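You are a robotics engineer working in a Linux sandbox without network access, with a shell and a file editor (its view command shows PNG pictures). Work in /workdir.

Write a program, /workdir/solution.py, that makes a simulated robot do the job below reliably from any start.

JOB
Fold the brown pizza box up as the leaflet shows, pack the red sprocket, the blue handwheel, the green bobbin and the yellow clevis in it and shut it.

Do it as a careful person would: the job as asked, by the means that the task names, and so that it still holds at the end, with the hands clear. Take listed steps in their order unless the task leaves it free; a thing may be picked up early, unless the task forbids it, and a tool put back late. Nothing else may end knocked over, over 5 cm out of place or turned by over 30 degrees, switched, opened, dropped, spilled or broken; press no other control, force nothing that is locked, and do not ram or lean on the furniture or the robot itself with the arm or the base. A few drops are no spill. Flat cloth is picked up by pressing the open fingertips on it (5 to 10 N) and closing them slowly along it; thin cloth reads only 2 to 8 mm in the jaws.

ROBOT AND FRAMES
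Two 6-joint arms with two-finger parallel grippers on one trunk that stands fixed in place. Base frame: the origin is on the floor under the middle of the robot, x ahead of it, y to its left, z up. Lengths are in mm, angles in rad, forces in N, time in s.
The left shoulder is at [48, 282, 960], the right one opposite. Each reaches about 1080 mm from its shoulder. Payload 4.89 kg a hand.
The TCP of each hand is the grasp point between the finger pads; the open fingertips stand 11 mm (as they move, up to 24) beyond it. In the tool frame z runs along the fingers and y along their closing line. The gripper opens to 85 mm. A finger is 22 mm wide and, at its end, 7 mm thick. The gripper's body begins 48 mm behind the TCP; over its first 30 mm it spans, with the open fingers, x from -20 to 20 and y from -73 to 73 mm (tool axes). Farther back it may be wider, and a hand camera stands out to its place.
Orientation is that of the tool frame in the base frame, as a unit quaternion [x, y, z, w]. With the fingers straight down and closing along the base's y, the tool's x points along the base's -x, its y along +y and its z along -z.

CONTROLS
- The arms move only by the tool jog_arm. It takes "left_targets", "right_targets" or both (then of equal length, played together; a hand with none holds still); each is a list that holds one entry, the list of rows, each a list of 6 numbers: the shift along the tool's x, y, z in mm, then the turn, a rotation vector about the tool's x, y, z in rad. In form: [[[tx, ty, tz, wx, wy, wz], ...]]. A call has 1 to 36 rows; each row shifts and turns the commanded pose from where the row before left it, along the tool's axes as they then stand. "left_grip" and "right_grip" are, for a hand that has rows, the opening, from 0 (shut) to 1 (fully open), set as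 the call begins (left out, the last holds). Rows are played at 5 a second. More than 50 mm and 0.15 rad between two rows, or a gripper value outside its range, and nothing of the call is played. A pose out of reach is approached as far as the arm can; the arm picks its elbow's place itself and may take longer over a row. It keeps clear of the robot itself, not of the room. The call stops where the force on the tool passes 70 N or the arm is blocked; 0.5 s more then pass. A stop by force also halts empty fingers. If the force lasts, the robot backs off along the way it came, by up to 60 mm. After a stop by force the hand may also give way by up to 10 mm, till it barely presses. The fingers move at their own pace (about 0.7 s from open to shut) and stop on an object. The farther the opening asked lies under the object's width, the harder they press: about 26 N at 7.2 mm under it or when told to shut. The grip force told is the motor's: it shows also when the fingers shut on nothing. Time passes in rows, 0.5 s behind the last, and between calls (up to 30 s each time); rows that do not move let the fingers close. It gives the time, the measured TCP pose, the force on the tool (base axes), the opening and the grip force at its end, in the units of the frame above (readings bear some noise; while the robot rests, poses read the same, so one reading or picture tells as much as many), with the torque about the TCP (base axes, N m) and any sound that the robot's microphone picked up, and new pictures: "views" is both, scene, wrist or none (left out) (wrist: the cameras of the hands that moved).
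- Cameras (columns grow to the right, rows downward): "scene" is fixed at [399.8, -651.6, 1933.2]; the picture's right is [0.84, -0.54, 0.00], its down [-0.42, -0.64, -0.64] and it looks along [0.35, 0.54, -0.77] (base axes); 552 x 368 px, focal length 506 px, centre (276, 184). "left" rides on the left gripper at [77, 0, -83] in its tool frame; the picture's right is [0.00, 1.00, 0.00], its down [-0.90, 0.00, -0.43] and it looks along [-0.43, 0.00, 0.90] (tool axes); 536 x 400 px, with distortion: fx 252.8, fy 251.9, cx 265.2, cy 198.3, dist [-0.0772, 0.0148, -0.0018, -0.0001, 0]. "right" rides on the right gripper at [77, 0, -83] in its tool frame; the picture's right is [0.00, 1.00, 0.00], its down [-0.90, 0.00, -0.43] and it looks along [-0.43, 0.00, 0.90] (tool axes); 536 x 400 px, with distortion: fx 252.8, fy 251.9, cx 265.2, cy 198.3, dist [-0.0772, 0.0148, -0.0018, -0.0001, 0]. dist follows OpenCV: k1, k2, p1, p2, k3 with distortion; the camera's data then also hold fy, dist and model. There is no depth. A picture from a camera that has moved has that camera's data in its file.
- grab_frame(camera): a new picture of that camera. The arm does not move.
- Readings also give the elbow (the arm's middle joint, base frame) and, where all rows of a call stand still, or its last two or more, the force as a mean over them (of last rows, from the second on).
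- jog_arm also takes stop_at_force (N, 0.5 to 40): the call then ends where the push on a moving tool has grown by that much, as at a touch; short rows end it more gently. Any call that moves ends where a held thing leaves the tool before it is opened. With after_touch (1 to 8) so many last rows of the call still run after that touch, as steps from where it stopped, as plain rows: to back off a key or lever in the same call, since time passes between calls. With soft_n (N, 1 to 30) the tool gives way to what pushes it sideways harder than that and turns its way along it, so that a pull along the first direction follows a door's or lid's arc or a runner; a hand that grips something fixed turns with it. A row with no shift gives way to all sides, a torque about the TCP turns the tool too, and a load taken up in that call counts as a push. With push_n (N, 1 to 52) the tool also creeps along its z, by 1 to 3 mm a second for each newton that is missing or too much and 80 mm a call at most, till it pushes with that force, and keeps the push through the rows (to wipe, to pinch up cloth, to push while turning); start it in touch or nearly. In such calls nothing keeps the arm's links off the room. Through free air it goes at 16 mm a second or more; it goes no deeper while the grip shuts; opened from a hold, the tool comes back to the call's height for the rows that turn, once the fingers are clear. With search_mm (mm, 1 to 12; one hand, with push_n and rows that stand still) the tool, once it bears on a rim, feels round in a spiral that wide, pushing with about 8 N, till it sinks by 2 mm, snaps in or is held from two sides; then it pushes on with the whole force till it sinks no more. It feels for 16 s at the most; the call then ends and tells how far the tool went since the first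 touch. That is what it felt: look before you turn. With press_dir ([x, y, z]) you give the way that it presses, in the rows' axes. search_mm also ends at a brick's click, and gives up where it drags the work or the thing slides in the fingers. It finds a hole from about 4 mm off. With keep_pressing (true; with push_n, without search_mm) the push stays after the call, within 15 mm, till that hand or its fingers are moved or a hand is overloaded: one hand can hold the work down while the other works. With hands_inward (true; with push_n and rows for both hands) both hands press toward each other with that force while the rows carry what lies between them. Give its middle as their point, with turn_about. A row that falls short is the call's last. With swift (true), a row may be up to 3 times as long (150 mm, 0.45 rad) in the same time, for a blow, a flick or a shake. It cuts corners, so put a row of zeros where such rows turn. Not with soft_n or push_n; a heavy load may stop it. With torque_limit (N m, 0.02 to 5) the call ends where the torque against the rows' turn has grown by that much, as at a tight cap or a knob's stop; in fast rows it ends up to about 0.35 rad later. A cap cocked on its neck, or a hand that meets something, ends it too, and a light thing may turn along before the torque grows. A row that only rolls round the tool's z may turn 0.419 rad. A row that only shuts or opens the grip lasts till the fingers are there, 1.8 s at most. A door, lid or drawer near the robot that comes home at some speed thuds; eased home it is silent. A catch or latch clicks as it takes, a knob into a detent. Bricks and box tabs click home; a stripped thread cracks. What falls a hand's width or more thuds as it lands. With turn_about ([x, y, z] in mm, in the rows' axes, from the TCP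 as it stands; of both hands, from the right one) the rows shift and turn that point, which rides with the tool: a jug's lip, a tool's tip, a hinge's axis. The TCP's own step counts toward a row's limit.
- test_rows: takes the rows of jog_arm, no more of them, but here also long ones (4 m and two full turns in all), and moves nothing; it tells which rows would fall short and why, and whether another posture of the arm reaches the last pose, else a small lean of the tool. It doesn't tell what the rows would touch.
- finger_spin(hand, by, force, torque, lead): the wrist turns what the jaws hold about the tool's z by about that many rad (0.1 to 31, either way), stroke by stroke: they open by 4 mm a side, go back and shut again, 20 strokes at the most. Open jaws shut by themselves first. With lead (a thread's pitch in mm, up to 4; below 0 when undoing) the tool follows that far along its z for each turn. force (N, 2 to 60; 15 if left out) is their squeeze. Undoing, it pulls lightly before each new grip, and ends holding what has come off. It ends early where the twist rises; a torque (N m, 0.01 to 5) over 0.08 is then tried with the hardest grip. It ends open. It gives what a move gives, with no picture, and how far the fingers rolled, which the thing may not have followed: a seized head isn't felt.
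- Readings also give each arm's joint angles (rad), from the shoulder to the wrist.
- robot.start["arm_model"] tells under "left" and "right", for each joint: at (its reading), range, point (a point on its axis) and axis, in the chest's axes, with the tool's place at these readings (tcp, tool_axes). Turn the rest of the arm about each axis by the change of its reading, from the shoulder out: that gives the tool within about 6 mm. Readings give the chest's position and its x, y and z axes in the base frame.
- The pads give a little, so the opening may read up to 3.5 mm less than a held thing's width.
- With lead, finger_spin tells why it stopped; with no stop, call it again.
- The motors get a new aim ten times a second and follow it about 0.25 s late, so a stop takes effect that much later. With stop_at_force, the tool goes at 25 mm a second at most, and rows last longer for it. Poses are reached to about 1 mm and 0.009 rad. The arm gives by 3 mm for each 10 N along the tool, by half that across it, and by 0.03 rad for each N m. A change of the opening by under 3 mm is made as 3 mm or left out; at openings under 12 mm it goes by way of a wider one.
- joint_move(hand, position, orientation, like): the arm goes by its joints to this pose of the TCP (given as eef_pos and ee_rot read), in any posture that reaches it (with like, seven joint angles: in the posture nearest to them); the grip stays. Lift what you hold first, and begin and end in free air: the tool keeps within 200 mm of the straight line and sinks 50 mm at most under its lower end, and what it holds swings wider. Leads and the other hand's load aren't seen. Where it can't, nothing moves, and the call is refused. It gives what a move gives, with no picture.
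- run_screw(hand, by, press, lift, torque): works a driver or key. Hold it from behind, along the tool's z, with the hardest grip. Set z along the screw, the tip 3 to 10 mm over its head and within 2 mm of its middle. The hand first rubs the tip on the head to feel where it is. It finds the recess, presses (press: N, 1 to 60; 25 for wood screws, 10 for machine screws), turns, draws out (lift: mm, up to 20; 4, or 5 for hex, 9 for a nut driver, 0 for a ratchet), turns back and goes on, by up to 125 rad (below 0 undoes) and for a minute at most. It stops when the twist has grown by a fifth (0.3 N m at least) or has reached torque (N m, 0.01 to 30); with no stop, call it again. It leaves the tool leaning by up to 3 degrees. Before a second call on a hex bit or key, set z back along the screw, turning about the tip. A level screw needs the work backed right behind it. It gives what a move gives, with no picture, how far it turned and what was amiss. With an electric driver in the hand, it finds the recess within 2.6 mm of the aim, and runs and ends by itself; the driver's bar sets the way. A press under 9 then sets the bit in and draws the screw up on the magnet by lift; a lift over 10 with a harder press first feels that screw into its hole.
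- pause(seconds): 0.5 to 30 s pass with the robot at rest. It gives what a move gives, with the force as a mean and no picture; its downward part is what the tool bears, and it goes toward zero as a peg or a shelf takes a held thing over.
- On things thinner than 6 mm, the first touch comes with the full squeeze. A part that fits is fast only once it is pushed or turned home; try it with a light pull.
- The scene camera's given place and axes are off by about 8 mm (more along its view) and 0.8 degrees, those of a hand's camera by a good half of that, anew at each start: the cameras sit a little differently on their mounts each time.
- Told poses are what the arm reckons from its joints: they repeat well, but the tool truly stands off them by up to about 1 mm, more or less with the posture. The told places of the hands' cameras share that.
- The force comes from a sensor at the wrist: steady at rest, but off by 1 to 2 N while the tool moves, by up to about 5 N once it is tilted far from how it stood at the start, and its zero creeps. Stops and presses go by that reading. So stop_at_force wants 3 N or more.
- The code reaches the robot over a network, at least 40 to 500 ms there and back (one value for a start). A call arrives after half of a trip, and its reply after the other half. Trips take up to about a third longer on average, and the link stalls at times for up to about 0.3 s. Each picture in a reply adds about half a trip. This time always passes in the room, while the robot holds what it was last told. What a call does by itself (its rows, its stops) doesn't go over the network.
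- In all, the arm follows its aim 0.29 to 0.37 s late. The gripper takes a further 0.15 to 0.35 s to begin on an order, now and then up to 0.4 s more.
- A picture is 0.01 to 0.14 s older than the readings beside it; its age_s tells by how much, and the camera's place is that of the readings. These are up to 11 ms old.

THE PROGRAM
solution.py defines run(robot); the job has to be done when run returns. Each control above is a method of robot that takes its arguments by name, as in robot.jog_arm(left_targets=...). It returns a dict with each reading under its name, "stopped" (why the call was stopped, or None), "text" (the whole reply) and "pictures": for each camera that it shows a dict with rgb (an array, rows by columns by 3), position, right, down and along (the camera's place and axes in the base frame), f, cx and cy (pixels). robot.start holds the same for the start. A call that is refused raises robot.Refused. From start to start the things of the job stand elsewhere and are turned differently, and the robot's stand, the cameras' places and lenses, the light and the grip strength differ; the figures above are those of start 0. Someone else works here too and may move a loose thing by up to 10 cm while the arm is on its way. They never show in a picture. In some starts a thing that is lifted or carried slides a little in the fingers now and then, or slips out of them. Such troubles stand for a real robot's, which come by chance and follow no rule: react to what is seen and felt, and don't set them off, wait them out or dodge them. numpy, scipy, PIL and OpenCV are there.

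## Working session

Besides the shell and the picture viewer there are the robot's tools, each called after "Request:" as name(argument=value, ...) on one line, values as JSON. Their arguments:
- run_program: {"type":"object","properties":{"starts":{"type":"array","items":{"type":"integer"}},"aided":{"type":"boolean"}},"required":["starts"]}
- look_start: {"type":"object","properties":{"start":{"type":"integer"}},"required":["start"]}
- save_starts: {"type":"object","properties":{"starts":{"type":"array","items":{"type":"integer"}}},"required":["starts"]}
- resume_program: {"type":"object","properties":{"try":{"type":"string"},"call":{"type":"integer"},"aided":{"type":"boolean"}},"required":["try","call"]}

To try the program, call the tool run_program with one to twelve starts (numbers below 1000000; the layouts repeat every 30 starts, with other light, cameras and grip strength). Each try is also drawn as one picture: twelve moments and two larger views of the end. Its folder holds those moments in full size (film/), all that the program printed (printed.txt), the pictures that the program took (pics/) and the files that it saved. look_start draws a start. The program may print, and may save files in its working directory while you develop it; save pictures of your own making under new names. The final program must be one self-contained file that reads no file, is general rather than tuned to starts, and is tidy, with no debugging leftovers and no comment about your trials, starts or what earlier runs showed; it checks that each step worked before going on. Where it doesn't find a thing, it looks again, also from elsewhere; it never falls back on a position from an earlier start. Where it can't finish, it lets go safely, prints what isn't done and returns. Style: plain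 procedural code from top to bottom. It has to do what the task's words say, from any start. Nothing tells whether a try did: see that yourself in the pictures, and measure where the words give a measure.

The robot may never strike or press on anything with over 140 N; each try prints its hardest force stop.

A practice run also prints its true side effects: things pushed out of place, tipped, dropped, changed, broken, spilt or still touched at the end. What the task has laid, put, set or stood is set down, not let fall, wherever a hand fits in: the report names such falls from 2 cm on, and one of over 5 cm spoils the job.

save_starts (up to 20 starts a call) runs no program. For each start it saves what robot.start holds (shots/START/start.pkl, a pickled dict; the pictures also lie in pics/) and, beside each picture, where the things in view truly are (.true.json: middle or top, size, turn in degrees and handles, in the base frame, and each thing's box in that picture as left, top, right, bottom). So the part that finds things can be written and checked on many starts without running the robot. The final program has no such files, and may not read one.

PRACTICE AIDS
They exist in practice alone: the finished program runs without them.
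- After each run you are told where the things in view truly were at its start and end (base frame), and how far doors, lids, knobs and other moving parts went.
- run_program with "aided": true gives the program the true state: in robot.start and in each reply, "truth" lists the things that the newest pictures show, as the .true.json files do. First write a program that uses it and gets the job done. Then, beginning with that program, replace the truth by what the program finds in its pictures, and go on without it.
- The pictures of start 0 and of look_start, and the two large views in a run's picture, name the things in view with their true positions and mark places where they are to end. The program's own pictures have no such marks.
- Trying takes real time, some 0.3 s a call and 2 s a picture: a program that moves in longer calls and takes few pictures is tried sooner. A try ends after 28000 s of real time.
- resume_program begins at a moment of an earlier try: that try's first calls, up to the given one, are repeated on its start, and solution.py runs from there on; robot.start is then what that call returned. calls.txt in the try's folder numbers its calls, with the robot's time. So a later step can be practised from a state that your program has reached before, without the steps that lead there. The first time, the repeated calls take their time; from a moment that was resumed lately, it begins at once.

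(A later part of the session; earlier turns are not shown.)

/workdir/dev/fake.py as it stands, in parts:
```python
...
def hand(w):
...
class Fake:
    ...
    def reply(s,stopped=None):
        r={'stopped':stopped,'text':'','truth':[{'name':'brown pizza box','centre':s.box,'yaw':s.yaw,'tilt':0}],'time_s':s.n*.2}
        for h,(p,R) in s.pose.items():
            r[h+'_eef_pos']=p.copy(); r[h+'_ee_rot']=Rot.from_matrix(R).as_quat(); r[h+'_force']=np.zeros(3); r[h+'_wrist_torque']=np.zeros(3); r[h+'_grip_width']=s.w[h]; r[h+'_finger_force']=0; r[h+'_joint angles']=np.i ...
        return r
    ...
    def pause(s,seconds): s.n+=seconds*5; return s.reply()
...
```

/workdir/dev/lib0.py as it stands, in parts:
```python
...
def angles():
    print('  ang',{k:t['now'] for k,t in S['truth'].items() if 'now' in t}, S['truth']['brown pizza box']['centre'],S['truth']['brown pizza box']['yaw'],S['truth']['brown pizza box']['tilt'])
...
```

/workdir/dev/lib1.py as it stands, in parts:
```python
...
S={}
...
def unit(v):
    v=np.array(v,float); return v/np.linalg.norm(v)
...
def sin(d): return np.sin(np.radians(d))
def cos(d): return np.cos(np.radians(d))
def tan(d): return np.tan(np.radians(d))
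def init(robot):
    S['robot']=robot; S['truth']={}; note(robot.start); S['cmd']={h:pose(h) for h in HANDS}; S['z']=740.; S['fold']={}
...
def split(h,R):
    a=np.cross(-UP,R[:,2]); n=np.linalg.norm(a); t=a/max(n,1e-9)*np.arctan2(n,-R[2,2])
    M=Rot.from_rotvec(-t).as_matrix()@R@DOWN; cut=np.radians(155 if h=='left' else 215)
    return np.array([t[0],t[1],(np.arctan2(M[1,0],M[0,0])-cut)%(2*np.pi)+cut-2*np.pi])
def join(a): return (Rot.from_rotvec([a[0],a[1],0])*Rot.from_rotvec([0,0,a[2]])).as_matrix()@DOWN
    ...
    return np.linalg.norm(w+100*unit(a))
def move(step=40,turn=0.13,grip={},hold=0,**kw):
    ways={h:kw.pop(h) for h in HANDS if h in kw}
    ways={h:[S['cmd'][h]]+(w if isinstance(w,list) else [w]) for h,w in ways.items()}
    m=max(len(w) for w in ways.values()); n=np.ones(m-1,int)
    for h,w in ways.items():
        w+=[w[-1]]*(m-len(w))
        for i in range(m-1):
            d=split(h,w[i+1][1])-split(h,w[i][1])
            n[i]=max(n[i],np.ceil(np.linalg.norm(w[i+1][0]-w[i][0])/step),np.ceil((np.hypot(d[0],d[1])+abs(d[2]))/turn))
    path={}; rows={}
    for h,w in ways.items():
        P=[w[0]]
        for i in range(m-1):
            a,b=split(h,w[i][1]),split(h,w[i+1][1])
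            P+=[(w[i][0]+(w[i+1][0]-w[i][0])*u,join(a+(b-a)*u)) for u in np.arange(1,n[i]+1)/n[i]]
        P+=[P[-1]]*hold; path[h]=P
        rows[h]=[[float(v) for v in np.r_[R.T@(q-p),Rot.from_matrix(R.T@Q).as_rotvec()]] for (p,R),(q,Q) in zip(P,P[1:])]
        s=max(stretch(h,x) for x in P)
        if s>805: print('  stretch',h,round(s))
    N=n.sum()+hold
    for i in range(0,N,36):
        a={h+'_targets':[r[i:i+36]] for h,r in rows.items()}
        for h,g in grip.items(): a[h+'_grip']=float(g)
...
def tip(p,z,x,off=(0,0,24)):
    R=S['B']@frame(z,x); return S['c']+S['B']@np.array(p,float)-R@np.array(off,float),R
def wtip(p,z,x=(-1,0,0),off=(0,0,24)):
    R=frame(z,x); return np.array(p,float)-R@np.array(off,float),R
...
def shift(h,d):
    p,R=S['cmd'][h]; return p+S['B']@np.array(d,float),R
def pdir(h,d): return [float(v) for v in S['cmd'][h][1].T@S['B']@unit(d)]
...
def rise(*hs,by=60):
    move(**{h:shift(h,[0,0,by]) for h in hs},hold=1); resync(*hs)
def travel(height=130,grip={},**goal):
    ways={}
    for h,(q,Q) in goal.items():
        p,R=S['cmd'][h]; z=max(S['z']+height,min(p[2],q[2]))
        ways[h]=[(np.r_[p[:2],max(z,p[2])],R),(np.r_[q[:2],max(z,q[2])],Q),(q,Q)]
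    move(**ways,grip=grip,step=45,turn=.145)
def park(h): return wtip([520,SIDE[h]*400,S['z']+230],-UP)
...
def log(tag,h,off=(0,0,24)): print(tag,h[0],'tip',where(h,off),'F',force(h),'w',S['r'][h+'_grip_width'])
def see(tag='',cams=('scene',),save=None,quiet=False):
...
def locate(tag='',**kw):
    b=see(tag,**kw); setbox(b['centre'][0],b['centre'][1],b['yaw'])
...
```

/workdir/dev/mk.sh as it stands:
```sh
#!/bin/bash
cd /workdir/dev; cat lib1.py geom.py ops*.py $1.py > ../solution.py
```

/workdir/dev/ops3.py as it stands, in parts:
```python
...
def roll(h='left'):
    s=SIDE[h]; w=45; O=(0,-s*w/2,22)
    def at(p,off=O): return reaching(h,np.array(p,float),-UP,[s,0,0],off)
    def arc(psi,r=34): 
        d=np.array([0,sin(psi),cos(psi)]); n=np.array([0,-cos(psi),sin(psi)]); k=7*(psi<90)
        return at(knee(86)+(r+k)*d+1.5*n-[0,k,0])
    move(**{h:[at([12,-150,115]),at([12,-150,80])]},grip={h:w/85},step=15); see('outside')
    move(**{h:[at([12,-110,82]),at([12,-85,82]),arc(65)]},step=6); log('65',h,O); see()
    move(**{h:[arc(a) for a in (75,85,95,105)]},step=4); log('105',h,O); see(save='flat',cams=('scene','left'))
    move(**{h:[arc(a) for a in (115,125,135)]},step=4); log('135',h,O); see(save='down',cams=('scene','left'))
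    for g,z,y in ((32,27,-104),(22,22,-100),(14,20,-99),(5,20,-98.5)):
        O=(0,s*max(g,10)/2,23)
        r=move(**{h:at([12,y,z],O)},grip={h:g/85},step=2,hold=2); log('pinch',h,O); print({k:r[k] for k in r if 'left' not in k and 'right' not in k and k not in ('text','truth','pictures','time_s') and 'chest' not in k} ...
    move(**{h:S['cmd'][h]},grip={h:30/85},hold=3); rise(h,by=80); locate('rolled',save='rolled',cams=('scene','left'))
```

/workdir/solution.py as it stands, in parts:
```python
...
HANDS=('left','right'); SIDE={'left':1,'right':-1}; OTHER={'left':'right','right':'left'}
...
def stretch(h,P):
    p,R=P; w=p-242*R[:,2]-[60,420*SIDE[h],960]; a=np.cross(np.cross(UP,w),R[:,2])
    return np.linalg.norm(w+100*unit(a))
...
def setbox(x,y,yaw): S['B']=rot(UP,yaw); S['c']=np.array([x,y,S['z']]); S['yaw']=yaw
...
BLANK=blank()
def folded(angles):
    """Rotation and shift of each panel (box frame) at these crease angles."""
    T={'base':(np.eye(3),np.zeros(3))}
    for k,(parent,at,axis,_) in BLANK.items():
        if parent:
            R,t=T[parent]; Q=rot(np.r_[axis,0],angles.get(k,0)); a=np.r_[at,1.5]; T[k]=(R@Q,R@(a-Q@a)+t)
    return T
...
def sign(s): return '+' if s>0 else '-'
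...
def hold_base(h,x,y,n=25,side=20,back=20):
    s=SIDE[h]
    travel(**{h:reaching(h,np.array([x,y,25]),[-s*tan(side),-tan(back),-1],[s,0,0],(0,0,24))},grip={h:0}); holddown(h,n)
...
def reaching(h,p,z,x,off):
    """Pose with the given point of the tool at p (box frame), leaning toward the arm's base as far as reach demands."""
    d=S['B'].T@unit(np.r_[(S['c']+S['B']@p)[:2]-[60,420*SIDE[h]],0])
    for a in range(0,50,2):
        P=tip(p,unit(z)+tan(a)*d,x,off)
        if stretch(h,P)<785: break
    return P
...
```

Request:
resume_program(try="021_start0", call=145, aided=true)

```text
start 0: the program ran to its end; ended at 370 s after 25 calls; force stops 0; side effects: none; picture: runs/023_start0/film.png
truly, at the start (base frame, mm): brown pizza box middle [828.0, 106.0, 741.0], turned 21.0 degrees; red sprocket middle [967.0, -289.0, 750.0], turned 73.0 degrees; brown pizza box inside top [828.0, 107.0, 743.0], turned 21.0 degrees; blue handwheel middle [742.0, -170.0, 751.0], turned 142.0 degrees; green bobbin middle [941.0, -170.0, 752.0], turned -124.0 degrees; yellow clevis middle [814.0, -189.0, 750.0], turned 65.0 degrees; brown pizza box left back ear middle [677.0, 177.0, 741.0], turned to 0.0 degrees (shut 90.0, open 0.0); brown pizza box left lid wing middle [643.0, 292.0, 741.0], turned to 0.0 degrees (shut 90.0, open 0.0); brown pizza box back wall middle [785.0, 219.0, 741.0], turned to -0.0 degrees (shut 90.0, open 0.0); brown pizza box lid middle [743.0, 327.0, 741.0], turned to 0.0 degrees (shut 90.0, open 0.0); brown pizza box left side middle [720.0, 64.0, 741.0], turned to 0.0 degrees (shut 90.0, open 0.0); brown pizza box lid flap middle [703.0, 431.0, 741.0], turned to 0.0 degrees (shut 90.0, open 0.0); brown pizza box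 right lid wing middle [841.0, 368.0, 741.0], turned to 0.0 degrees (shut 90.0, open 0.0); brown pizza box right back ear middle [893.0, 260.0, 741.0], turned to 0.0 degrees (shut 90.0, open 0.0); brown pizza box right side middle [937.0, 147.0, 741.0], turned to 0.0 degrees (shut 90.0, open 0.0); brown pizza box left front ear middle [764.0, -50.0, 741.0], turned to -0.0 degrees (shut 90.0, open 0.0)
truly, at the end (base frame, mm): brown pizza box middle [738.0, 176.0, 742.0], turned 91.0 degrees; red sprocket middle [967.0, -289.0, 750.0], turned 73.0 degrees; brown pizza box inside top [736.0, 176.0, 743.0], turned 91.0 degrees; blue handwheel middle [742.0, -170.0, 751.0], turned 142.0 degrees; green bobbin middle [941.0, -170.0, 752.0], turned -124.0 degrees; yellow clevis middle [814.0, -189.0, 750.0], turned 65.0 degrees; brown pizza box wall top middle [831.0, 178.0, 791.0], turned to 81.9 degrees (shut 90.0, open 0.0); brown pizza box left front ear middle [832.0, 116.0, 767.0], turned to 89.6 degrees (shut 90.0, open 0.0); brown pizza box inner wall middle [827.0, 178.0, 767.0], turned to 97.2 degrees (shut 90.0, open 0.0); brown pizza box front wall middle [834.0, 178.0, 766.0], turned to 89.5 degrees (shut 90.0, open 0.0); brown pizza box right front ear middle [830.0, 241.0, 767.0], turned to 89.6 degrees (shut 90.0, open 0.0); brown pizza box left side middle [739.0, 84.0, 766.0], turned to 88.8 degrees (shut 90.0, open 0.0); brown pizza box right side middle [736.0, 269.0, 766.0], turned to 88.8 degrees (shut 90.0, open 0.0); brown pizza box left back ear middle [641.0, 110.0, 767.0], turned to 80.9 degrees (shut 90.0, open 0.0); brown pizza box right back ear middle [640.0, 239.0, 767.0], turned to 84.2 degrees (shut 90.0, open 0.0); brown pizza box back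 wall middle [616.0, 174.0, 740.0], turned to -2.9 degrees (shut 90.0, open 0.0)
truly, parts that move: brown pizza box left back ear turns from 90 (shut) to 0 (open) degrees: 0 at the start, 0 to 80.9 on the way, 80.9 at the end; brown pizza box left lid wing turns from 90 (shut) to 0 (open) degrees: 0 at the start, 0 to 0 on the way, 0 at the end; brown pizza box back wall turns from 90 (shut) to 0 (open) degrees: -0 at the start, -3.1 to -0 on the way, -2.9 at the end; brown pizza box lid turns from 90 (shut) to 0 (open) degrees: 0 at the start, -2 to 0 on the way, -1.9 at the end; brown pizza box left side turns from 90 (shut) to 0 (open) degrees: 0 at the start, 0 to 88.8 on the way, 88.8 at the end; brown pizza box lid flap turns from 90 (shut) to 0 (open) degrees: 0 at the start, 0 to 0 on the way, 0 at the end; brown pizza box right lid wing turns from 90 (shut) to 0 (open) degrees: 0 at the start, 0 to 0 on the way, 0 at the end; brown pizza box right back ear turns from 90 (shut) to 0 (open) degrees: 0 at the start, 0 to 84.2 on the way, 84.2 at the end
w': 89.4, 'ls': 87.6, 'rfe': 89.6, 'lbe': 80.9, 'bw': -3.1, 'rs': 87.6, 'rbe': 84.2, 'l': -2.0} [736.0, 176.0, 741.0] 90.0 0 
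touch r tip [-45.2 -92.5  67.7] F [-1.9 -0.6 -1.5] w 0.0
   {'wt': 44.3, 'iw': 116.0, 'fw': 89.5, 'ls': 87.5, 'rfe': 89.6, 'lbe': 80.9, 'bw': -2.9, 'rs': 87.5, 'rbe': 84.2, 'l': -2.0} [736.0, 177.0, 742.0] 91.0 0 
press r tip [-45.9 -92.5  56.4] F [-4.1  4.1 24.5] w 0.0
   {'wt': 51.9, 'iw': 108.4, 'fw': 88.9, 'ls': 87.6, 'rfe': 89.5, 'lbe': 80.9, 'bw': -2.9, 'rs': 87.6, 'rbe': 84.2, 'l': -2.0} [737.0, 177.0, 742.0] 91.0 0 
pinch l tip [ 14.4 -90.8  18. ] F [ 2.  -1.9 -0.2] w 16.5
   r tip [-45.8 -92.1  55.9] F [-3.9  4.8 23.6] w 0.0
   {'wt': 59.1, 'iw': 108.7, 'fw': 89.3, 'ls': 87.7, 'rfe': 89.5, 'lbe': 80.9, 'bw': -2.9, 'rs': 87.7, 'rbe': 84.2, 'l': -2.0} [737.0, 177.0, 742.0] 91.0 0 
pinch l tip [ 14.5 -92.3  18. ] F [ 3.  -2.9 -0.9] w 14.1
   r tip [-45.7 -92.3  55.6] F [-3.5  5.5 24. ] w 0.0
   {'wt': 63.3, 'iw': 108.6, 'fw': 89.5, 'ls': 87.9, 'rfe': 89.7, 'lbe': 80.9, 'bw': -2.9, 'rs': 87.9, 'rbe': 84.2, 'l': -2.0} [737.0, 177.0, 743.0] 91.0 1 
   HEARD {'heard': 'click, click'}
pinch l tip [ 14.1 -94.2  18.3] F [ 2.8 -3.9 -0.5] w 10.3
   r tip [-45.7 -92.   53.8] F [-6.1  7.4 23.3] w 0.0
   {'wt': 80.6, 'iw': 98.8, 'fw': 89.5, 'ls': 88.7, 'rfe': 89.6, 'lbe': 80.9, 'bw': -2.8, 'rs': 88.7, 'rbe': 84.2, 'l': -1.9} [737.0, 177.0, 743.0] 91.0 1 
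pinch l tip [ 14.1 -94.5  18.4] F [ 3.3 -4.1 -0.7] w 9.7
   r tip [-45.6 -91.7  53.6] F [-3.9  7.2 25. ] w 0.0
   {'wt': 81.6, 'iw': 98.9, 'fw': 89.6, 'ls': 88.8, 'rfe': 89.6, 'lbe': 80.9, 'bw': -2.8, 'rs': 88.8, 'rbe': 84.2, 'l': -1.9} [737.0, 177.0, 743.0] 91.0 1 
 [0.008, 0.963, 0.265, 0.042]
right_force: [-7.2, -3.9, 25.0]
right_mean force: [-7.67, -4.76, 24.52]
right_still pressing with: 25
right_wrist_torque: [0.21, 0.18, 0.08]
right_grip_width: 0.0
right_finger_force: 21.5
right_joint angles: [0.349, 1.131, 0.0, 0.829, 2.246, 1.103, 0.433]
right_elbow: [419.1, -282.1, 1141.0]
left joints allow a turn about the tool's z of: [1.571, -4.363]
chest position: [-0.5, -0.2, 960.1]
chest axes: [[1.0, 0.0, 0.0007], [0.0, 1.0, 0.0001], [-0.0007, -0.0001, 1.0]]
  open {'wt': 81.9, 'iw': 97.2, 'fw': 89.5, 'ls': 88.8, 'rfe': 89.6, 'lbe': 80.9, 'bw': -2.8, 'rs': 88.8, 'rbe': 84.2, 'l': -1.9, 'lfe': 89.6} [737.0, 177.0, 743.0] 91.0 1 
  rolled {'wt': 81.9, 'iw': 97.2, 'fw': 89.5, 'ls': 88.8, 'rfe': 89.6, 'lbe': 80.9, 'bw': -2.9, 'rs': 88.8, 'rbe': 84.2, 'lfe': 89.6} [738.0, 176.0, 742.0] 91.0 0
```

```bash
cd /workdir/dev
python - <<'E'
s=open('ops3.py').read()
a=s.index("    move(**{h:[arc(a) for a in (75")
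s=s[:a]+'''    move(**{h:[arc(a) for a in (75,85,95,105,115,124)]},step=4); log('124',h,O); see()
    def jaws(g,z,y): return at([12,y,z],(0,s*max(g,10)/2,23))
    for g,z,y in ((33,33,-103),(24,25,-100),(19,20,-99)):
        move(**{h:jaws(g,z,y)},grip={h:g/85},step=2,hold=1); log('pinch',h,(0,s*g/2,23)); see()
    rise('right',by=70)
    travel(right=reaching('right',np.array([-45,-92,72]),[tan(30),-tan(5),-1],[0,1,0],(0,0,24)),height=80)
    move(right=shift('right',[0,0,-20]),stop_at_force=4)
    move(right=S['cmd']['right'],hold=8,push_n=28,press_dir=pdir('right',-UP),keep_pressing=True); log('press','right'); see()
    for g in (14,0):
        move(**{h:jaws(g,20,-98.5)},grip={h:g/85},hold=5); log('pinch',h); see()
    move(**{h:S['cmd'][h]},grip={h:30/85},hold=3); rise('right',h,by=80)
    S['fold'].update({'front':90,'top':85,'inner':95,'side+':89,'side-':89,'front ear+':90,'front ear-':90}); locate('rolled')
'''
open('ops3.py','w').write(s)
s=open('lib1.py').read()
s=s.replace("""            d=split(h,w[i+1][1])-split(h,w[i][1])
            n[i]=max(n[i],np.ceil(np.linalg.norm(w[i+1][0]-w[i][0])/step),np.ceil((np.hypot(d[0],d[1])+abs(d[2]))/turn))""","""            n[i]=max(n[i],np.ceil(np.linalg.norm(w[i+1][0]-w[i][0])/step),np.ceil(between(h,w[i][1],w[i+1][1])[1]/turn))""")
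s=s.replace("""            a,b=split(h,w[i][1]),split(h,w[i+1][1])
            P+=[(w[i][0]+(w[i+1][0]-w[i][0])*u,join(a+(b-a)*u))""","""            f=between(h,w[i][1],w[i+1][1])[0]
            P+=[(w[i][0]+(w[i+1][0]-w[i][0])*u,f(u))""")
s=s.replace("def move(","""def between(h,R,Q):
    v=Rot.from_matrix(R.T@Q).as_rotvec()
    if np.linalg.norm(v)<.7: return (lambda u:R@Rot.from_rotvec(v*u).as_matrix()),np.linalg.norm(v)
    a=split(h,R); d=split(h,Q)-a
    return (lambda u:join(a+d*u)),np.hypot(d[0],d[1])+abs(d[2])
def move(""")
open('lib1.py','w').write(s)
E
cat > ops4.py <<'E'
def on_panel(panel,at,out,cam,back=0,**angles):
    """Pose of a hand that pinches a panel at this point of the flat blank, coming from the direction out."""
    R,t=folded({k.replace('wing','wing'+panel[-1]):v for k,v in angles.items()})[panel]
    out=unit(np.r_[out,0]); return tip(R@(np.r_[at,1.5]+back*out)+t,-R@out,R@np.r_[cam,0])
def blend(f,keys,deg=8):
    W=[]
    for a,b in zip(keys,keys[1:]):
        a,b=np.array(a,float),np.array(b,float); n=int(np.ceil(max(np.abs(b-a).max(),abs((b-a).sum()))/deg))
        W+=[f(*(a+(b-a)*u)) for u in np.arange(1,n+1)/n]
    return W
def flap(h,cam=1):
    s=SIDE[h]; G=25
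    def at(b,l,f,back=0): return on_panel('flap',(s*52,349),(s*cos(G),sin(G)),(0,cam),back,back_=0,**{'lid':l,'flap':f,'bk':b})
E
cat > ops4.py <<'E'
def on_panel(panel,at,out,cam,angles,away=0):
    """Pose of a hand that pinches a panel at this point of the flat blank, coming from the direction out."""
    R,t=folded(angles)[panel]; out=unit(np.r_[out,0])
    return tip(R@(np.r_[at,1.5]+away*out)+t,-R@out,R@np.r_[cam,0])
def blend(f,keys,deg=7):
    W=[]
    for a,b in zip(keys,keys[1:]):
        a,b=np.array(a,float),np.array(b,float); n=int(np.ceil(max(np.abs(b-a).max(),abs((b-a).sum()))/deg))
        W+=[f(*(a+(b-a)*u)) for u in np.arange(1,n+1)/n]
    return W
def flap(h,cam=1):
    s=SIDE[h]; G=25
    def at(b,l,f,away=0): return on_panel('flap',(s*52,349),(s*cos(G),sin(G)),(0,cam),{'back':b,'lid':l,'flap':f},away)
    travel(**{h:at(-3,-2,0,90)},grip={h:.7},height=120)
    move(**{h:at(-3,-2,0)},step=15); move(**{h:S['cmd'][h]},grip={h:0},hold=4); log('pinched',h); see()
    move(**{h:blend(at,[(-3,-2,0),(10,8,0),(88,8,0)])},step=25); log('raised',h); see()
    move(**{h:blend(at,[(88,8,0),(45,15,0),(45,15,125)])},step=25); log('twisted',h); see()
    S['robot'].pause(seconds=6)
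    move(**{h:blend(at,[(45,15,125),(45,15,75),(70,52,75)])},step=25); log('creased',h); see()
    S['robot'].pause(seconds=4)
    move(**{h:blend(at,[(70,52,75),(38,27,75)])},step=25); log('back',h); see()
    move(**{h:S['cmd'][h]},grip={h:.4},hold=3); move(**{h:at(38,27,75,110)},step=20); S['fold'].update(back=38,lid=27,flap=75); locate('flap')
def wing(h,cam=1):
    s=SIDE[h]; G=30; k='wing'+sign(s); b0,l0=S['fold']['back'],S['fold']['lid']
    def at(b,l,w,away=0): return on_panel(k,(s*104,240),(s*cos(G),sin(G)),(0,cam),{'back':b,'lid':l,k:w},away)
    move(**{h:at(b0,l0,0,90)},grip={h:1})
    move(**{h:at(b0,l0,0,-8)},step=15); move(**{h:at(b0,l0,0,0)},grip={h:.4},hold=2); move(**{h:S['cmd'][h]},grip={h:0},hold=3); log('pinched',h); see()
    move(**{h:blend(at,[(b0,l0,0),(20,22,0),(20,22,118)])},step=25); log('twisted',h); see()
    S['robot'].pause(seconds=6)
    move(**{h:blend(at,[(20,22,118),(20,22,70),(b0,l0,70)])},step=25); log('back',h); see()
    move(**{h:S['cmd'][h]},grip={h:.3},hold=3); move(**{h:at(b0,l0,70,90)},step=20); S['fold'][k]=70; locate('wing')
E
cat > e18.py <<'E'
TRAY={'front':90,'top':85,'inner':95,'side+':89,'side-':89,'front ear+':90,'front ear-':90,'back ear+':84,'back ear-':84}
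def run(robot):
    init(robot); locate('start'); S['fold']=dict(TRAY)
    travel(right=park('right'),left=park('left'))
    hold_base('left',0,-25,side=22,back=0)
    flap('right',CAM)
    wing('right',CAM)
    travel(right=park('right'),height=300)
    rise('left',by=90)
    travel(left=park('left'),height=250)
    hold_base('right',0,-25,side=22,back=0)
    wing('left',CAM)
    travel(left=park('left'),height=300)
    rise('right',by=90)
    travel(right=park('right'),height=250); locate('parked',save='lid')
CAM=1
E
./mk.sh e18;  python fake.py -v 615 177;  sed -i 's/^CAM=1/CAM=-1/' ../solution.py; python fake.py -v 615 177
```

```text
== edge 615.0 y0 177.0 rows 492
302 travel gap 437 l j3 0.85 err 0 jump 0.00 room 291; r j3 0.85 err 0 jump 0.00 room 291;  
303 hold_base gap 437 l j3 0.85 err 0 jump 0.10 room 32;  
304 flap gap 58 r j3 -1.76 err 106 jump 0.56 room 117; {'r:flap': 2} <<<
305 wing gap 41 r j3 -2.27 err 0 jump 0.24 room 126; {'r:wing-': -8, 'r:lid': -15, 'r:flap': -36} <<<
306 travel gap 148 r j3 -2.05 err 0 jump 0.20 room 103;  <<<
307 rise gap 444 l j7 0.93 err 0 jump 0.06 room 62;  
308 travel gap 445 l j3 0.85 err 0 jump 0.10 room 167;  
309 hold_base gap 266 r j3 -2.05 err 0 jump 0.18 room 32;  <<<
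310 wing gap 95 l j3 0.37 err 0 jump 0.16 room 126; {'l:wing+': -8, 'l:lid': -15, 'l:flap': -36} 
311 travel gap 161 l j3 0.85 err 0 jump 0.13 room 256;  
312 rise gap 269 r j3 -0.86 err 0 jump 0.05 room 62;  <<<
313 travel gap 242 r j3 -2.05 err 0 jump 0.23 room 103;  <<<
== edge 615.0 y0 177.0 rows 545
302 travel gap 437 l j3 0.85 err 0 jump 0.00 room 291; r j3 0.85 err 0 jump 0.00 room 291;  
303 hold_base gap 437 l j3 0.85 err 0 jump 0.10 room 32;  
304 flap gap 58 r j3 -1.76 err 105 jump 0.47 room 117; {'r:flap': 2} <<<
305 wing gap 41 r j3 -2.27 err 0 jump 0.24 room 92; {'r:wing-': -8, 'r:lid': -15, 'r:flap': -36} <<<
306 travel gap 148 r j3 -2.05 err 0 jump 0.11 room 103;  <<<
307 rise gap 444 l j7 0.93 err 0 jump 0.06 room 62;  
308 travel gap 445 l j3 0.85 err 0 jump 0.10 room 167;  
309 hold_base gap 266 r j3 -2.05 err 0 jump 0.18 room 32;  <<<
310 wing gap 90 l j6 -0.07 err 0 jump 0.16 room 92; {'l:wing+': -8, 'l:lid': -15, 'l:flap': -36} <<<
311 travel gap 161 l j6 -0.02 err 0 jump 0.12 room 256;  <<<
312 rise gap 269 r j3 -0.86 err 0 jump 0.05 room 62;  <<<
313 travel gap 242 r j3 -2.05 err 0 jump 0.23 room 103;  <<<
```

```bash
cd /workdir/dev; cat > scan.py <<'E'
import numpy as np, fake
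g={}; exec(open('/workdir/solution.py').read(),g); globals().update(g)
def clear(h,P,angles,w=3,skip=()):
    H=fake.hand(w); p,R=P; X=(p+H[:,:3]@R.T-S['c'])@S['B']; out={}
    for nm,(Q,t) in folded(angles).items():
        if nm in skip: continue
        Y=(X-t)@Q; poly=np.array(BLANK[nm][3]); lo,hi=poly.min(0),poly.max(0)
        d=(np.linalg.norm(np.c_[np.maximum(0,np.maximum(lo-Y[:,:2],Y[:,:2]-hi)),Y[:,2]-1.5],axis=1)-H[:,3]-1.5).min()
        if d<10: out[nm]=round(d)
    return out
def follow(h,W,show=False):
    a=fake.Arm(h); P=park(h); t0=a.t.copy()
    for u in np.linspace(0,1,6): a.ik(t0+(P[0]-t0)*u,a.R0)
    f,n=between(h,P[1],W[0][1])
    for u in np.linspace(0,1,20): a.ik(P[0]+(W[0][0]-P[0])*u,f(u))
    M=[]
    for p,R in W:
        a.ik(p,R); M.append(np.r_[np.minimum(a.q-a.rng[:,0],a.rng[:,1]-a.q),abs(np.sin(a.q[4]))]-(a.err>1))
        if show: print(np.round(a.q,2),round(stretch(h,(p,R))),round(a.err))
    return np.round(np.min(M,0),2)
np.set_printoptions(precision=2)
E
cat > /tmp/s.py <<'E'
from scan import *
S['z']=740
for h in HANDS:
  s=SIDE[h]
  for G in (10,25,40):
    for cam in (1,-1):
      def at(b,l,f,away=0): return on_panel('flap',(s*52,349),(s*cos(G),sin(G)),(0,cam),{'back':b,'lid':l,'flap':f},away)
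      for e in (555,685):
        setbox(e+117,170,90)
        print(h,G,cam,e,follow(h,blend(at,[(-3,-2,0),(10,8,0),(88,8,0)])),follow(h,blend(at,[(-3,-2,0),(30,12,0),(30,12,125)])),follow(h,blend(at,[(-3,-2,0),(30,12,0),(30,12,75),(30,52,75)])))
E
PYTHONPATH=. python /tmp/s.py
```

```text
Traceback (most recent call last):
  File "/tmp/s.py", line 1, in <module>
    from scan import *
  File "/workdir/dev/scan.py", line 2, in <module>
    g={}; exec(open('/workdir/solution.py').read(),g); globals().update(g)
          ~~~~^^^^^^^^^^^^^^^^^^^^^^^^^^^^^^^^^^^^^^^
  File "<string>", line 1, in <module>
ModuleNotFoundError: No module named 'cv2'
```

```bash
cd /workdir/dev; cp /tmp/s.py s.py; python s.py
```

```text
left 10 1 555 [2.05 0.98 0.19 2.19 2.22 1.5  0.41] [2.05 1.   0.19 2.27 2.22 1.52 0.54] [2.05 1.   0.19 2.03 2.22 1.52 0.53]
left 10 1 685 [2.39 1.09 0.54 2.12 2.57 1.5  0.34] [2.4  1.11 0.54 2.09 2.42 1.53 0.36] [2.4  1.11 0.54 1.86 2.47 1.53 0.36]
left 10 -1 555 [ 2.05  0.98  0.19  2.19  2.22 -1.64  0.41] [ 2.05  1.    0.19  2.27  2.22 -1.62  0.54] [ 2.05  1.    0.19  2.03  2.22 -1.62  0.53]
left 10 -1 685 [ 2.39  1.09  0.54  2.12  2.57 -1.64  0.34] [ 2.39  1.11  0.54  2.09  2.42 -1.62  0.36] [ 2.39  1.11  0.54  1.86  2.47 -1.62  0.36]
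left 25 1 555 [ 1.66  0.6  -0.07  2.16  2.1   1.5   0.47] [ 1.66  0.62 -0.07  2.16  2.1   1.52  0.49] [ 1.66  0.62 -0.07  2.03  2.1   1.52  0.49]
left 25 1 685 [2.32 1.07 0.24 2.49 2.44 1.52 0.21] [2.32 1.09 0.24 2.03 2.24 1.57 0.21] [2.32 1.09 0.24 1.84 2.29 1.57 0.21]
left 25 -1 555 [ 1.66  0.59 -0.07  2.16  2.1  -1.64  0.47] [ 1.66  0.62 -0.07  2.16  2.1  -1.62  0.49] [ 1.66  0.62 -0.07  2.03  2.1  -1.62  0.49]
left 25 -1 685 [ 2.32  1.07  0.24  2.49  2.44 -1.62  0.21] [ 2.32  1.09  0.24  2.03  2.24 -1.57  0.21] [ 2.32  1.09  0.24  1.84  2.29 -1.57  0.21]
left 40 1 555 [-18.6   -1.56  -0.93  -2.58 -17.02  -1.28  -0.86] [-1.38 -2.21 -1.39 -1.84 -0.69 -0.02 -0.53] [-1.38 -2.25 -1.09 -1.6  -0.69 -0.02 -0.53]
left 40 1 685 [ 2.29  0.31  0.07 -0.4   2.22  1.79  0.03] [ 2.29  0.29  0.08 -0.18  2.06  1.54  0.03] [ 2.29  0.29  0.08 -0.18  2.09  1.58  0.03]
left 40 -1 555 [-6.22 -3.55 -1.63 -4.32 -0.18 -4.93 -0.52] [-4.79 -0.85 -1.65  0.14 -4.07 -4.08 -0.76] [-2.69 -0.85 -1.65  0.74 -1.97 -3.02 -0.52]
left 40 -1 685 [ 2.29  0.31  0.07 -0.4   2.22  0.38  0.03] [ 2.29  0.29  0.08 -0.18  2.06  0.37  0.03] [ 2.29  0.29  0.08 -0.18  2.09  0.37  0.03]
right 10 1 555 [ 2.45  0.54  0.67 -0.19  2.28  0.44  0.28] [ 2.45  0.55  0.67 -0.19  2.28 -1.19  0.16] [ 2.45  0.55  0.67 -0.19  2.28 -0.68  0.12]
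right 10 1 685 [2.6  0.57 0.94 0.07 2.43 0.55 0.25] [ 2.6   0.58  0.94  0.07  2.43 -0.99  0.09] [ 2.6   0.58  0.94  0.07  2.43 -0.36  0.09]
right 10 -1 555 [ 2.45  0.54  0.67 -0.19  2.28  1.49  0.28] [ 2.45  0.55  0.67 -0.19  2.28  1.51  0.16] [ 2.45  0.55  0.67 -0.19  2.28  1.51  0.12]
right 10 -1 685 [2.6  0.57 0.94 0.07 2.43 1.49 0.25] [2.6  0.58 0.94 0.07 2.43 1.5  0.09] [2.6  0.58 0.94 0.07 2.43 1.5  0.09]
right 25 1 555 [ 2.28  0.53  0.54 -0.24  1.84  0.85  0.47] [ 2.28  0.54  0.54 -0.24  1.84  0.56  0.14] [ 2.28  0.54  0.54 -0.24  1.84  0.57  0.21]
right 25 1 685 [ 2.49  0.56  0.78 -0.02  2.05  0.95  0.45] [ 2.49  0.58  0.78 -0.01  2.05  0.76  0.19] [ 2.49  0.58  0.78 -0.01  2.05  0.76  0.24]
right 25 -1 555 [ 2.28  0.53  0.54 -0.24  1.84  1.49  0.47] [ 2.28  0.54  0.54 -0.24  1.84  1.5   0.14] [ 2.28  0.54  0.54 -0.24  1.84  1.5   0.21]
right 25 -1 685 [ 2.49  0.56  0.78 -0.02  2.05  1.49  0.45] [ 2.49  0.58  0.78 -0.01  2.05  1.5   0.19] [ 2.49  0.58  0.78 -0.01  2.05  1.5   0.24]
right 40 1 555 [ 2.06  0.54  0.52 -0.2   1.36  0.93  0.67] [ 2.06  0.56  0.52 -0.19  1.36  0.78  0.36] [ 2.06  0.56  0.52 -0.19  1.36  0.78  0.42]
right 40 1 685 [ 2.32  0.56  0.72 -0.04  1.63  1.03  0.66] [ 2.32  0.58  0.72 -0.03  1.63  0.92  0.41] [ 2.32  0.58  0.63 -0.03  1.63  0.92  0.46]
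right 40 -1 555 [ 2.06  0.54  0.52 -0.2   1.36  1.49  0.67] [ 2.06  0.56  0.52 -0.19  1.36  1.51  0.36] [ 2.06  0.56  0.52 -0.19  1.36  1.51  0.42]
right 40 -1 685 [ 2.32  0.56  0.72 -0.04  1.63  1.49  0.66] [ 2.32  0.58  0.72 -0.03  1.63  1.5   0.41] [ 2.32  0.58  0.63 -0.03  1.63  1.5   0.46]
```

```bash
cd /workdir/dev; cat > s.py <<'E'
from scan import *
S['z']=740
print('wings')
for h in HANDS:
  s=SIDE[h]; k='wing'+sign(s)
  for G in (45,60):
    for cam in (1,-1):
      def at(b,l,w,away=0): return on_panel(k,(s*107,262),(s*cos(G),sin(G)),(cam*s,0),{'back':b,'lid':l,k:w},away)
      out=[]
      for e in (555,685):
        setbox(e+117,170,90)
        out.append(follow(h,[at(45,0,0,70)]+blend(at,[(45,0,0),(40,10,0),(40,10,120)])))
      print(h,G,cam,*out,[clear(h,at(45,0,w),{'back':45,k:w},skip=(k,)) for w in (0,60,120)])
print('flap')
for h in HANDS:
  s=SIDE[h]
  for G in (0,20):
    for cam in (1,-1):
      def at(b,l,f,away=0): return on_panel('flap',(s*20,342),(s*sin(G),cos(G)),(cam*s,0),{'back':b,'lid':l,'flap':f},away)
      out=[]
      for e in (555,685):
        setbox(e+117,170,90)
        out.append(follow(h,[at(43,27,0,70)]+blend(at,[(43,27,0),(8,14,120)])))
      print(h,G,cam,*out,[clear(h,at(8,14,w),{'back':8,'lid':14,'flap':w,'wing+':70,'wing-':70},skip=('flap',)) for w in (0,120)])
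E
python s.py
```

```text
wings
left 45 1 [ 2.01  1.3   0.09  2.05  1.06 -0.16  0.53] [ 2.34  1.54  0.36  1.69  1.05 -0.23  0.5 ] [{}, {}, {'lid': 7}]
left 45 -1 [2.01 1.3  0.09 2.05 1.06 2.49 0.53] [2.34 1.54 0.36 1.69 1.05 2.11 0.5 ] [{}, {}, {'lid': 7}]
left 60 1 [ 2.08  0.88 -0.02  1.41  1.09 -0.27  0.61] [ 2.46  1.58  0.24  1.36  1.1  -0.34  0.68] [{}, {}, {'lid': 6}]
left 60 -1 [ 2.08  0.88 -0.02  1.41  1.09  2.05  0.61] [2.46 1.58 0.24 1.36 1.1  1.82 0.68] [{}, {}, {'lid': 6}]
right 45 1 [2.18 1.28 0.35 0.77 1.15 0.34 0.87] [2.3  1.07 0.62 1.01 1.12 0.23 0.84] [{}, {}, {'lid': 7}]
right 45 -1 [2.18 1.28 0.35 0.77 1.15 1.09 0.87] [2.3  1.07 0.62 1.01 1.12 1.17 0.84] [{}, {}, {'lid': 7}]
right 60 1 [2.15 1.39 0.43 1.04 1.05 0.31 0.94] [2.27 1.22 0.66 1.18 1.05 0.17 0.94] [{}, {}, {'lid': 6}]
right 60 -1 [2.15 1.39 0.43 1.04 1.05 1.02 0.94] [2.27 1.22 0.66 1.18 1.05 1.12 0.94] [{}, {}, {'lid': 6}]
flap
left 0 1 [2.67 1.39 0.63 2.4  1.3  1.59 0.99] [2.75 1.23 0.91 2.39 1.32 1.57 0.99] [{}, {'lid': 7}]
left 0 -1 [2.67 1.39 0.63 2.4  1.3  1.21 0.99] [2.75 1.23 0.91 2.39 1.32 1.28 0.99] [{}, {'lid': 7}]
left 20 1 [2.9  1.25 0.52 2.35 1.74 1.42 0.93] [2.92 1.29 0.81 2.33 1.74 1.44 0.93] [{'lid': 10}, {'lid': 5}]
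left 20 -1 [2.9  1.25 0.52 2.35 1.74 1.47 0.93] [2.92 1.29 0.81 2.33 1.74 1.47 0.93] [{'lid': 10}, {'lid': 5}]
right 0 1 [2.09 1.06 1.07 2.37 1.13 1.93 0.88] [2.23 0.76 0.47 2.03 1.16 1.86 0.91] [{}, {'lid': 7}]
right 0 -1 [2.09 1.06 1.07 2.37 1.13 0.63 0.88] [2.23 0.76 0.47 2.03 1.16 0.78 0.91] [{}, {'lid': 7}]
right 20 1 [2.23 1.21 1.06 2.2  1.43 1.95 0.73] [2.37 0.99 0.98 2.31 1.5  1.86 0.77] [{'lid': 10}, {'lid': 5}]
right 20 -1 [2.23 1.21 1.06 2.2  1.43 0.77 0.73] [2.37 0.99 0.98 2.31 1.5  0.89 0.77] [{'lid': 10}, {'lid': 5}]
```

```bash
cd /workdir/dev; python - <<'E'
s=open('ops4.py').read()
s=s[:s.index('def flap')]
s+='''def back_up(h='left'):
    s=SIDE[h]; L=48; z=[-s*sin(L),0,-cos(L)]; X=[-s*cos(L),0,sin(L)]; O=(11,0,24)
    def at(a,x=107,r=118,more=0):
        d=np.array([0,cos(a),sin(a)]); n=np.array([0,-sin(a),cos(a)])
        return tip(np.array([s*x,96.5,1.5])+r*d-n*(1.5+more+17*cos(a)**2+7*sin(a)),z,X,O)
    travel(**{h:at(-4,150,more=10)},grip={h:0})
    move(**{h:[at(-4,more=10)]+[at(a) for a in range(0,91,6)]},step=12); log('up',h,O)
    S['robot'].pause(seconds=4); see('up')
    move(**{h:[at(a) for a in range(90,29,-10)]+[at(28,160)]},step=20); locate('back up'); S['fold']['back']=42
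def wing(h,crease=False):
    s=SIDE[h]; G=38; k='wing'+sign(s); b0=S['fold']['back']
    def at(b,l,w,away=0,y=255): return on_panel(k,(s*106,y),(s*cos(G),sin(G)),(-s,0),{'back':b,'lid':l,k:w},away)
    p,R=at(b0,0,0,-6); travel(**{h:(p+S['B']@[s*55,0,0],R)},grip={h:1},height=0)
    move(**{h:(p,R)},step=15); move(**{h:at(b0,0,0)},grip={h:.3},hold=2); move(**{h:S['cmd'][h]},grip={h:0},hold=3); log('pinched',h); see()
    move(**{h:blend(at,[(b0,0,0),(40,12,0),(40,12,118)])},step=25); log('twisted',h); see()
    S['robot'].pause(seconds=6)
    move(**{h:blend(at,[(40,12,118),(40,12,70)])},step=25); end=(b0,3,70)
    if crease:
        move(**{h:blend(at,[(40,12,70),(15,52,70)])},step=25); log('creased',h); see(); S['robot'].pause(seconds=4); end=(38,28,70)
        move(**{h:blend(at,[(15,52,70),end])},step=25)
    else: move(**{h:blend(at,[(40,12,70),end])},step=25)
    log('back',h); see()
    move(**{h:S['cmd'][h]},grip={h:.3},hold=3); move(**{h:at(*end,80)},step=20); S['fold'].update({k:70,'back':end[0],'lid':end[1]}); locate('wing')
def flap(h):
    s=SIDE[h]; G=20; b0,l0=S['fold']['back'],S['fold']['lid']
    def at(b,l,f,away=0): return on_panel('flap',(s*20,345),(s*sin(G),cos(G)),(s,0),{'back':b,'lid':l,'flap':f},away)
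    travel(**{h:at(b0,l0,0,60)},grip={h:1},height=340)
    move(**{h:at(b0,l0,0,-8)},step=15); move(**{h:at(b0,l0,0)},grip={h:.3},hold=2); move(**{h:S['cmd'][h]},grip={h:0},hold=3); log('pinched',h); see()
    move(**{h:blend(at,[(b0,l0,0),(8,16,122)],5)},step=25); log('twisted',h); see()
    S['robot'].pause(seconds=6)
    end=(30,26,72); move(**{h:blend(at,[(8,16,122),end],5)},step=25); log('back',h); see()
    move(**{h:S['cmd'][h]},grip={h:.3},hold=3); move(**{h:at(*end,70)},step=20); S['fold'].update(back=30,lid=26,flap=72); locate('flap')
'''
open('ops4.py','w').write(s)
E
cat > e18.py <<'E'
TRAY={'front':90,'top':85,'inner':95,'side+':89,'side-':89,'front ear+':90,'front ear-':90,'back ear+':84,'back ear-':84}
def run(robot):
    init(robot); locate('start'); S['fold']=dict(TRAY)
    hold_base('right',0,-30,side=25,back=0)
    back_up()
    wing('left')
    rise('right',by=90)
    travel(left=wtip([560,520,S['z']+300],-UP),right=wtip([650,-300,S['z']+200],-UP),height=200)
    hold_base('left',0,-35,side=25,back=0)
    wing('right',True)
    flap('right')
    rise('left',by=90)
    travel(right=park('right'),left=wtip([620,520,S['z']+230],-UP),height=250); locate('parked',save='lid')
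E
./mk.sh e18;  python fake.py -v 615 177 555 170 685 170
```

```text
== edge 615.0 y0 177.0 rows 505
313 hold_base gap 268 r j3 0.77 err 0 jump 0.18 room 30; {'r:top': 12, 'r:inner': 12} 
314 back_up gap 153 l j3 0.61 err 0 jump 0.12 room 32; {'l:wing+': 6} 
315 wing gap 119 l j3 0.26 err 0 jump 0.14 room 66; {'l:wing+': -1} 
316 rise gap 194 r j3 0.78 err 0 jump 0.05 room 60;  
317 travel gap 167 l j3 0.93 err 0 jump 0.04 room 238; r j3 0.68 err 0 jump 0.13 room 163;  
318 hold_base gap 419 l j7 0.91 err 0 jump 0.09 room 30; {'l:top': 8, 'l:inner': 8, 'l:front ear+': 11} 
319 wing gap 66 r j3 0.55 err 0 jump 0.21 room 147; {'r:wing-': 0} 
320 flap gap 90 r j3 0.72 err 0 jump 0.11 room 114; {'r:flap': -35, 'r:lid': -39, 'r:wing-': -19} 
321 rise gap 95 l j7 0.91 err 0 jump 0.06 room 60;  
322 travel gap 92 l j7 0.91 err 0 jump 0.08 room 154; r j7 0.83 err 0 jump 0.11 room 249;  
== edge 555.0 y0 170.0 rows 505
313 hold_base gap 229 r j3 0.85 err 0 jump 0.13 room 30; {'r:top': 12, 'r:inner': 12} 
314 back_up gap 153 l j3 0.44 err 0 jump 0.14 room 32; {'l:wing+': 6} 
315 wing gap 121 l j3 0.11 err 0 jump 0.13 room 66; {'l:wing+': -1} <<<
316 rise gap 194 r j7 0.93 err 0 jump 0.05 room 60;  
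317 travel gap 167 l j3 0.78 err 0 jump 0.04 room 238; r j7 0.93 err 0 jump 0.08 room 163;  
318 hold_base gap 401 l j7 0.91 err 0 jump 0.09 room 30; {'l:top': 8, 'l:inner': 8, 'l:front ear+': 11} 
319 wing gap 67 r j3 0.41 err 0 jump 0.22 room 145; {'r:wing-': 0} 
320 flap gap 91 r j7 0.71 err 0 jump 0.09 room 114; {'r:flap': -35, 'r:lid': -39, 'r:wing-': -19} 
321 rise gap 96 l j7 0.91 err 0 jump 0.06 room 60;  
322 travel gap 92 l j7 0.91 err 0 jump 0.08 room 154; r j7 0.82 err 0 jump 0.08 room 249;  
== edge 685.0 y0 170.0 rows 507
313 hold_base gap 320 r j3 0.61 err 0 jump 0.21 room 27;  
314 back_up gap 154 l j7 0.71 err 0 jump 0.10 room 32; {'l:wing+': 6} 
315 wing gap 124 l j7 0.41 err 0 jump 0.19 room 66; {'l:wing+': -1} 
316 rise gap 187 r j3 0.63 err 0 jump 0.05 room 57;  
317 travel gap 166 l j7 0.97 err 0 jump 0.04 room 238; r j3 0.52 err 0 jump 0.16 room 160;  
318 hold_base gap 434 l j7 0.91 err 0 jump 0.09 room 30; {'l:top': 8, 'l:inner': 8, 'l:front ear+': 11} 
319 wing gap 67 r j3 0.61 err 0 jump 0.21 room 147; {'r:wing-': 0} 
320 flap gap 91 r j3 0.20 err 0 jump 0.23 room 114; {'r:flap': -35, 'r:lid': -39, 'r:wing-': -19} <<<
321 rise gap 96 l j7 0.91 err 0 jump 0.05 room 60;  
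322 travel gap 92 l j7 0.91 err 0 jump 0.08 room 154; r j3 0.51 err 0 jump 0.19 room 249;  
```

```bash
cd /workdir/dev; tail -1 ../runs/023_start0/calls.txt; sed -i "s/    hold_base('right',0,-30,side=25,back=0)/    travel(left=wtip([560,520,S['z']+250],-UP),height=200); hold_base('right',0,-25,side=25,back=0)/; s/hold_base('left',0,-35/hold_base('left',0,-28/" e18.py; ./mk.sh e18
```

```text
170 369.5 s grab_frame
```

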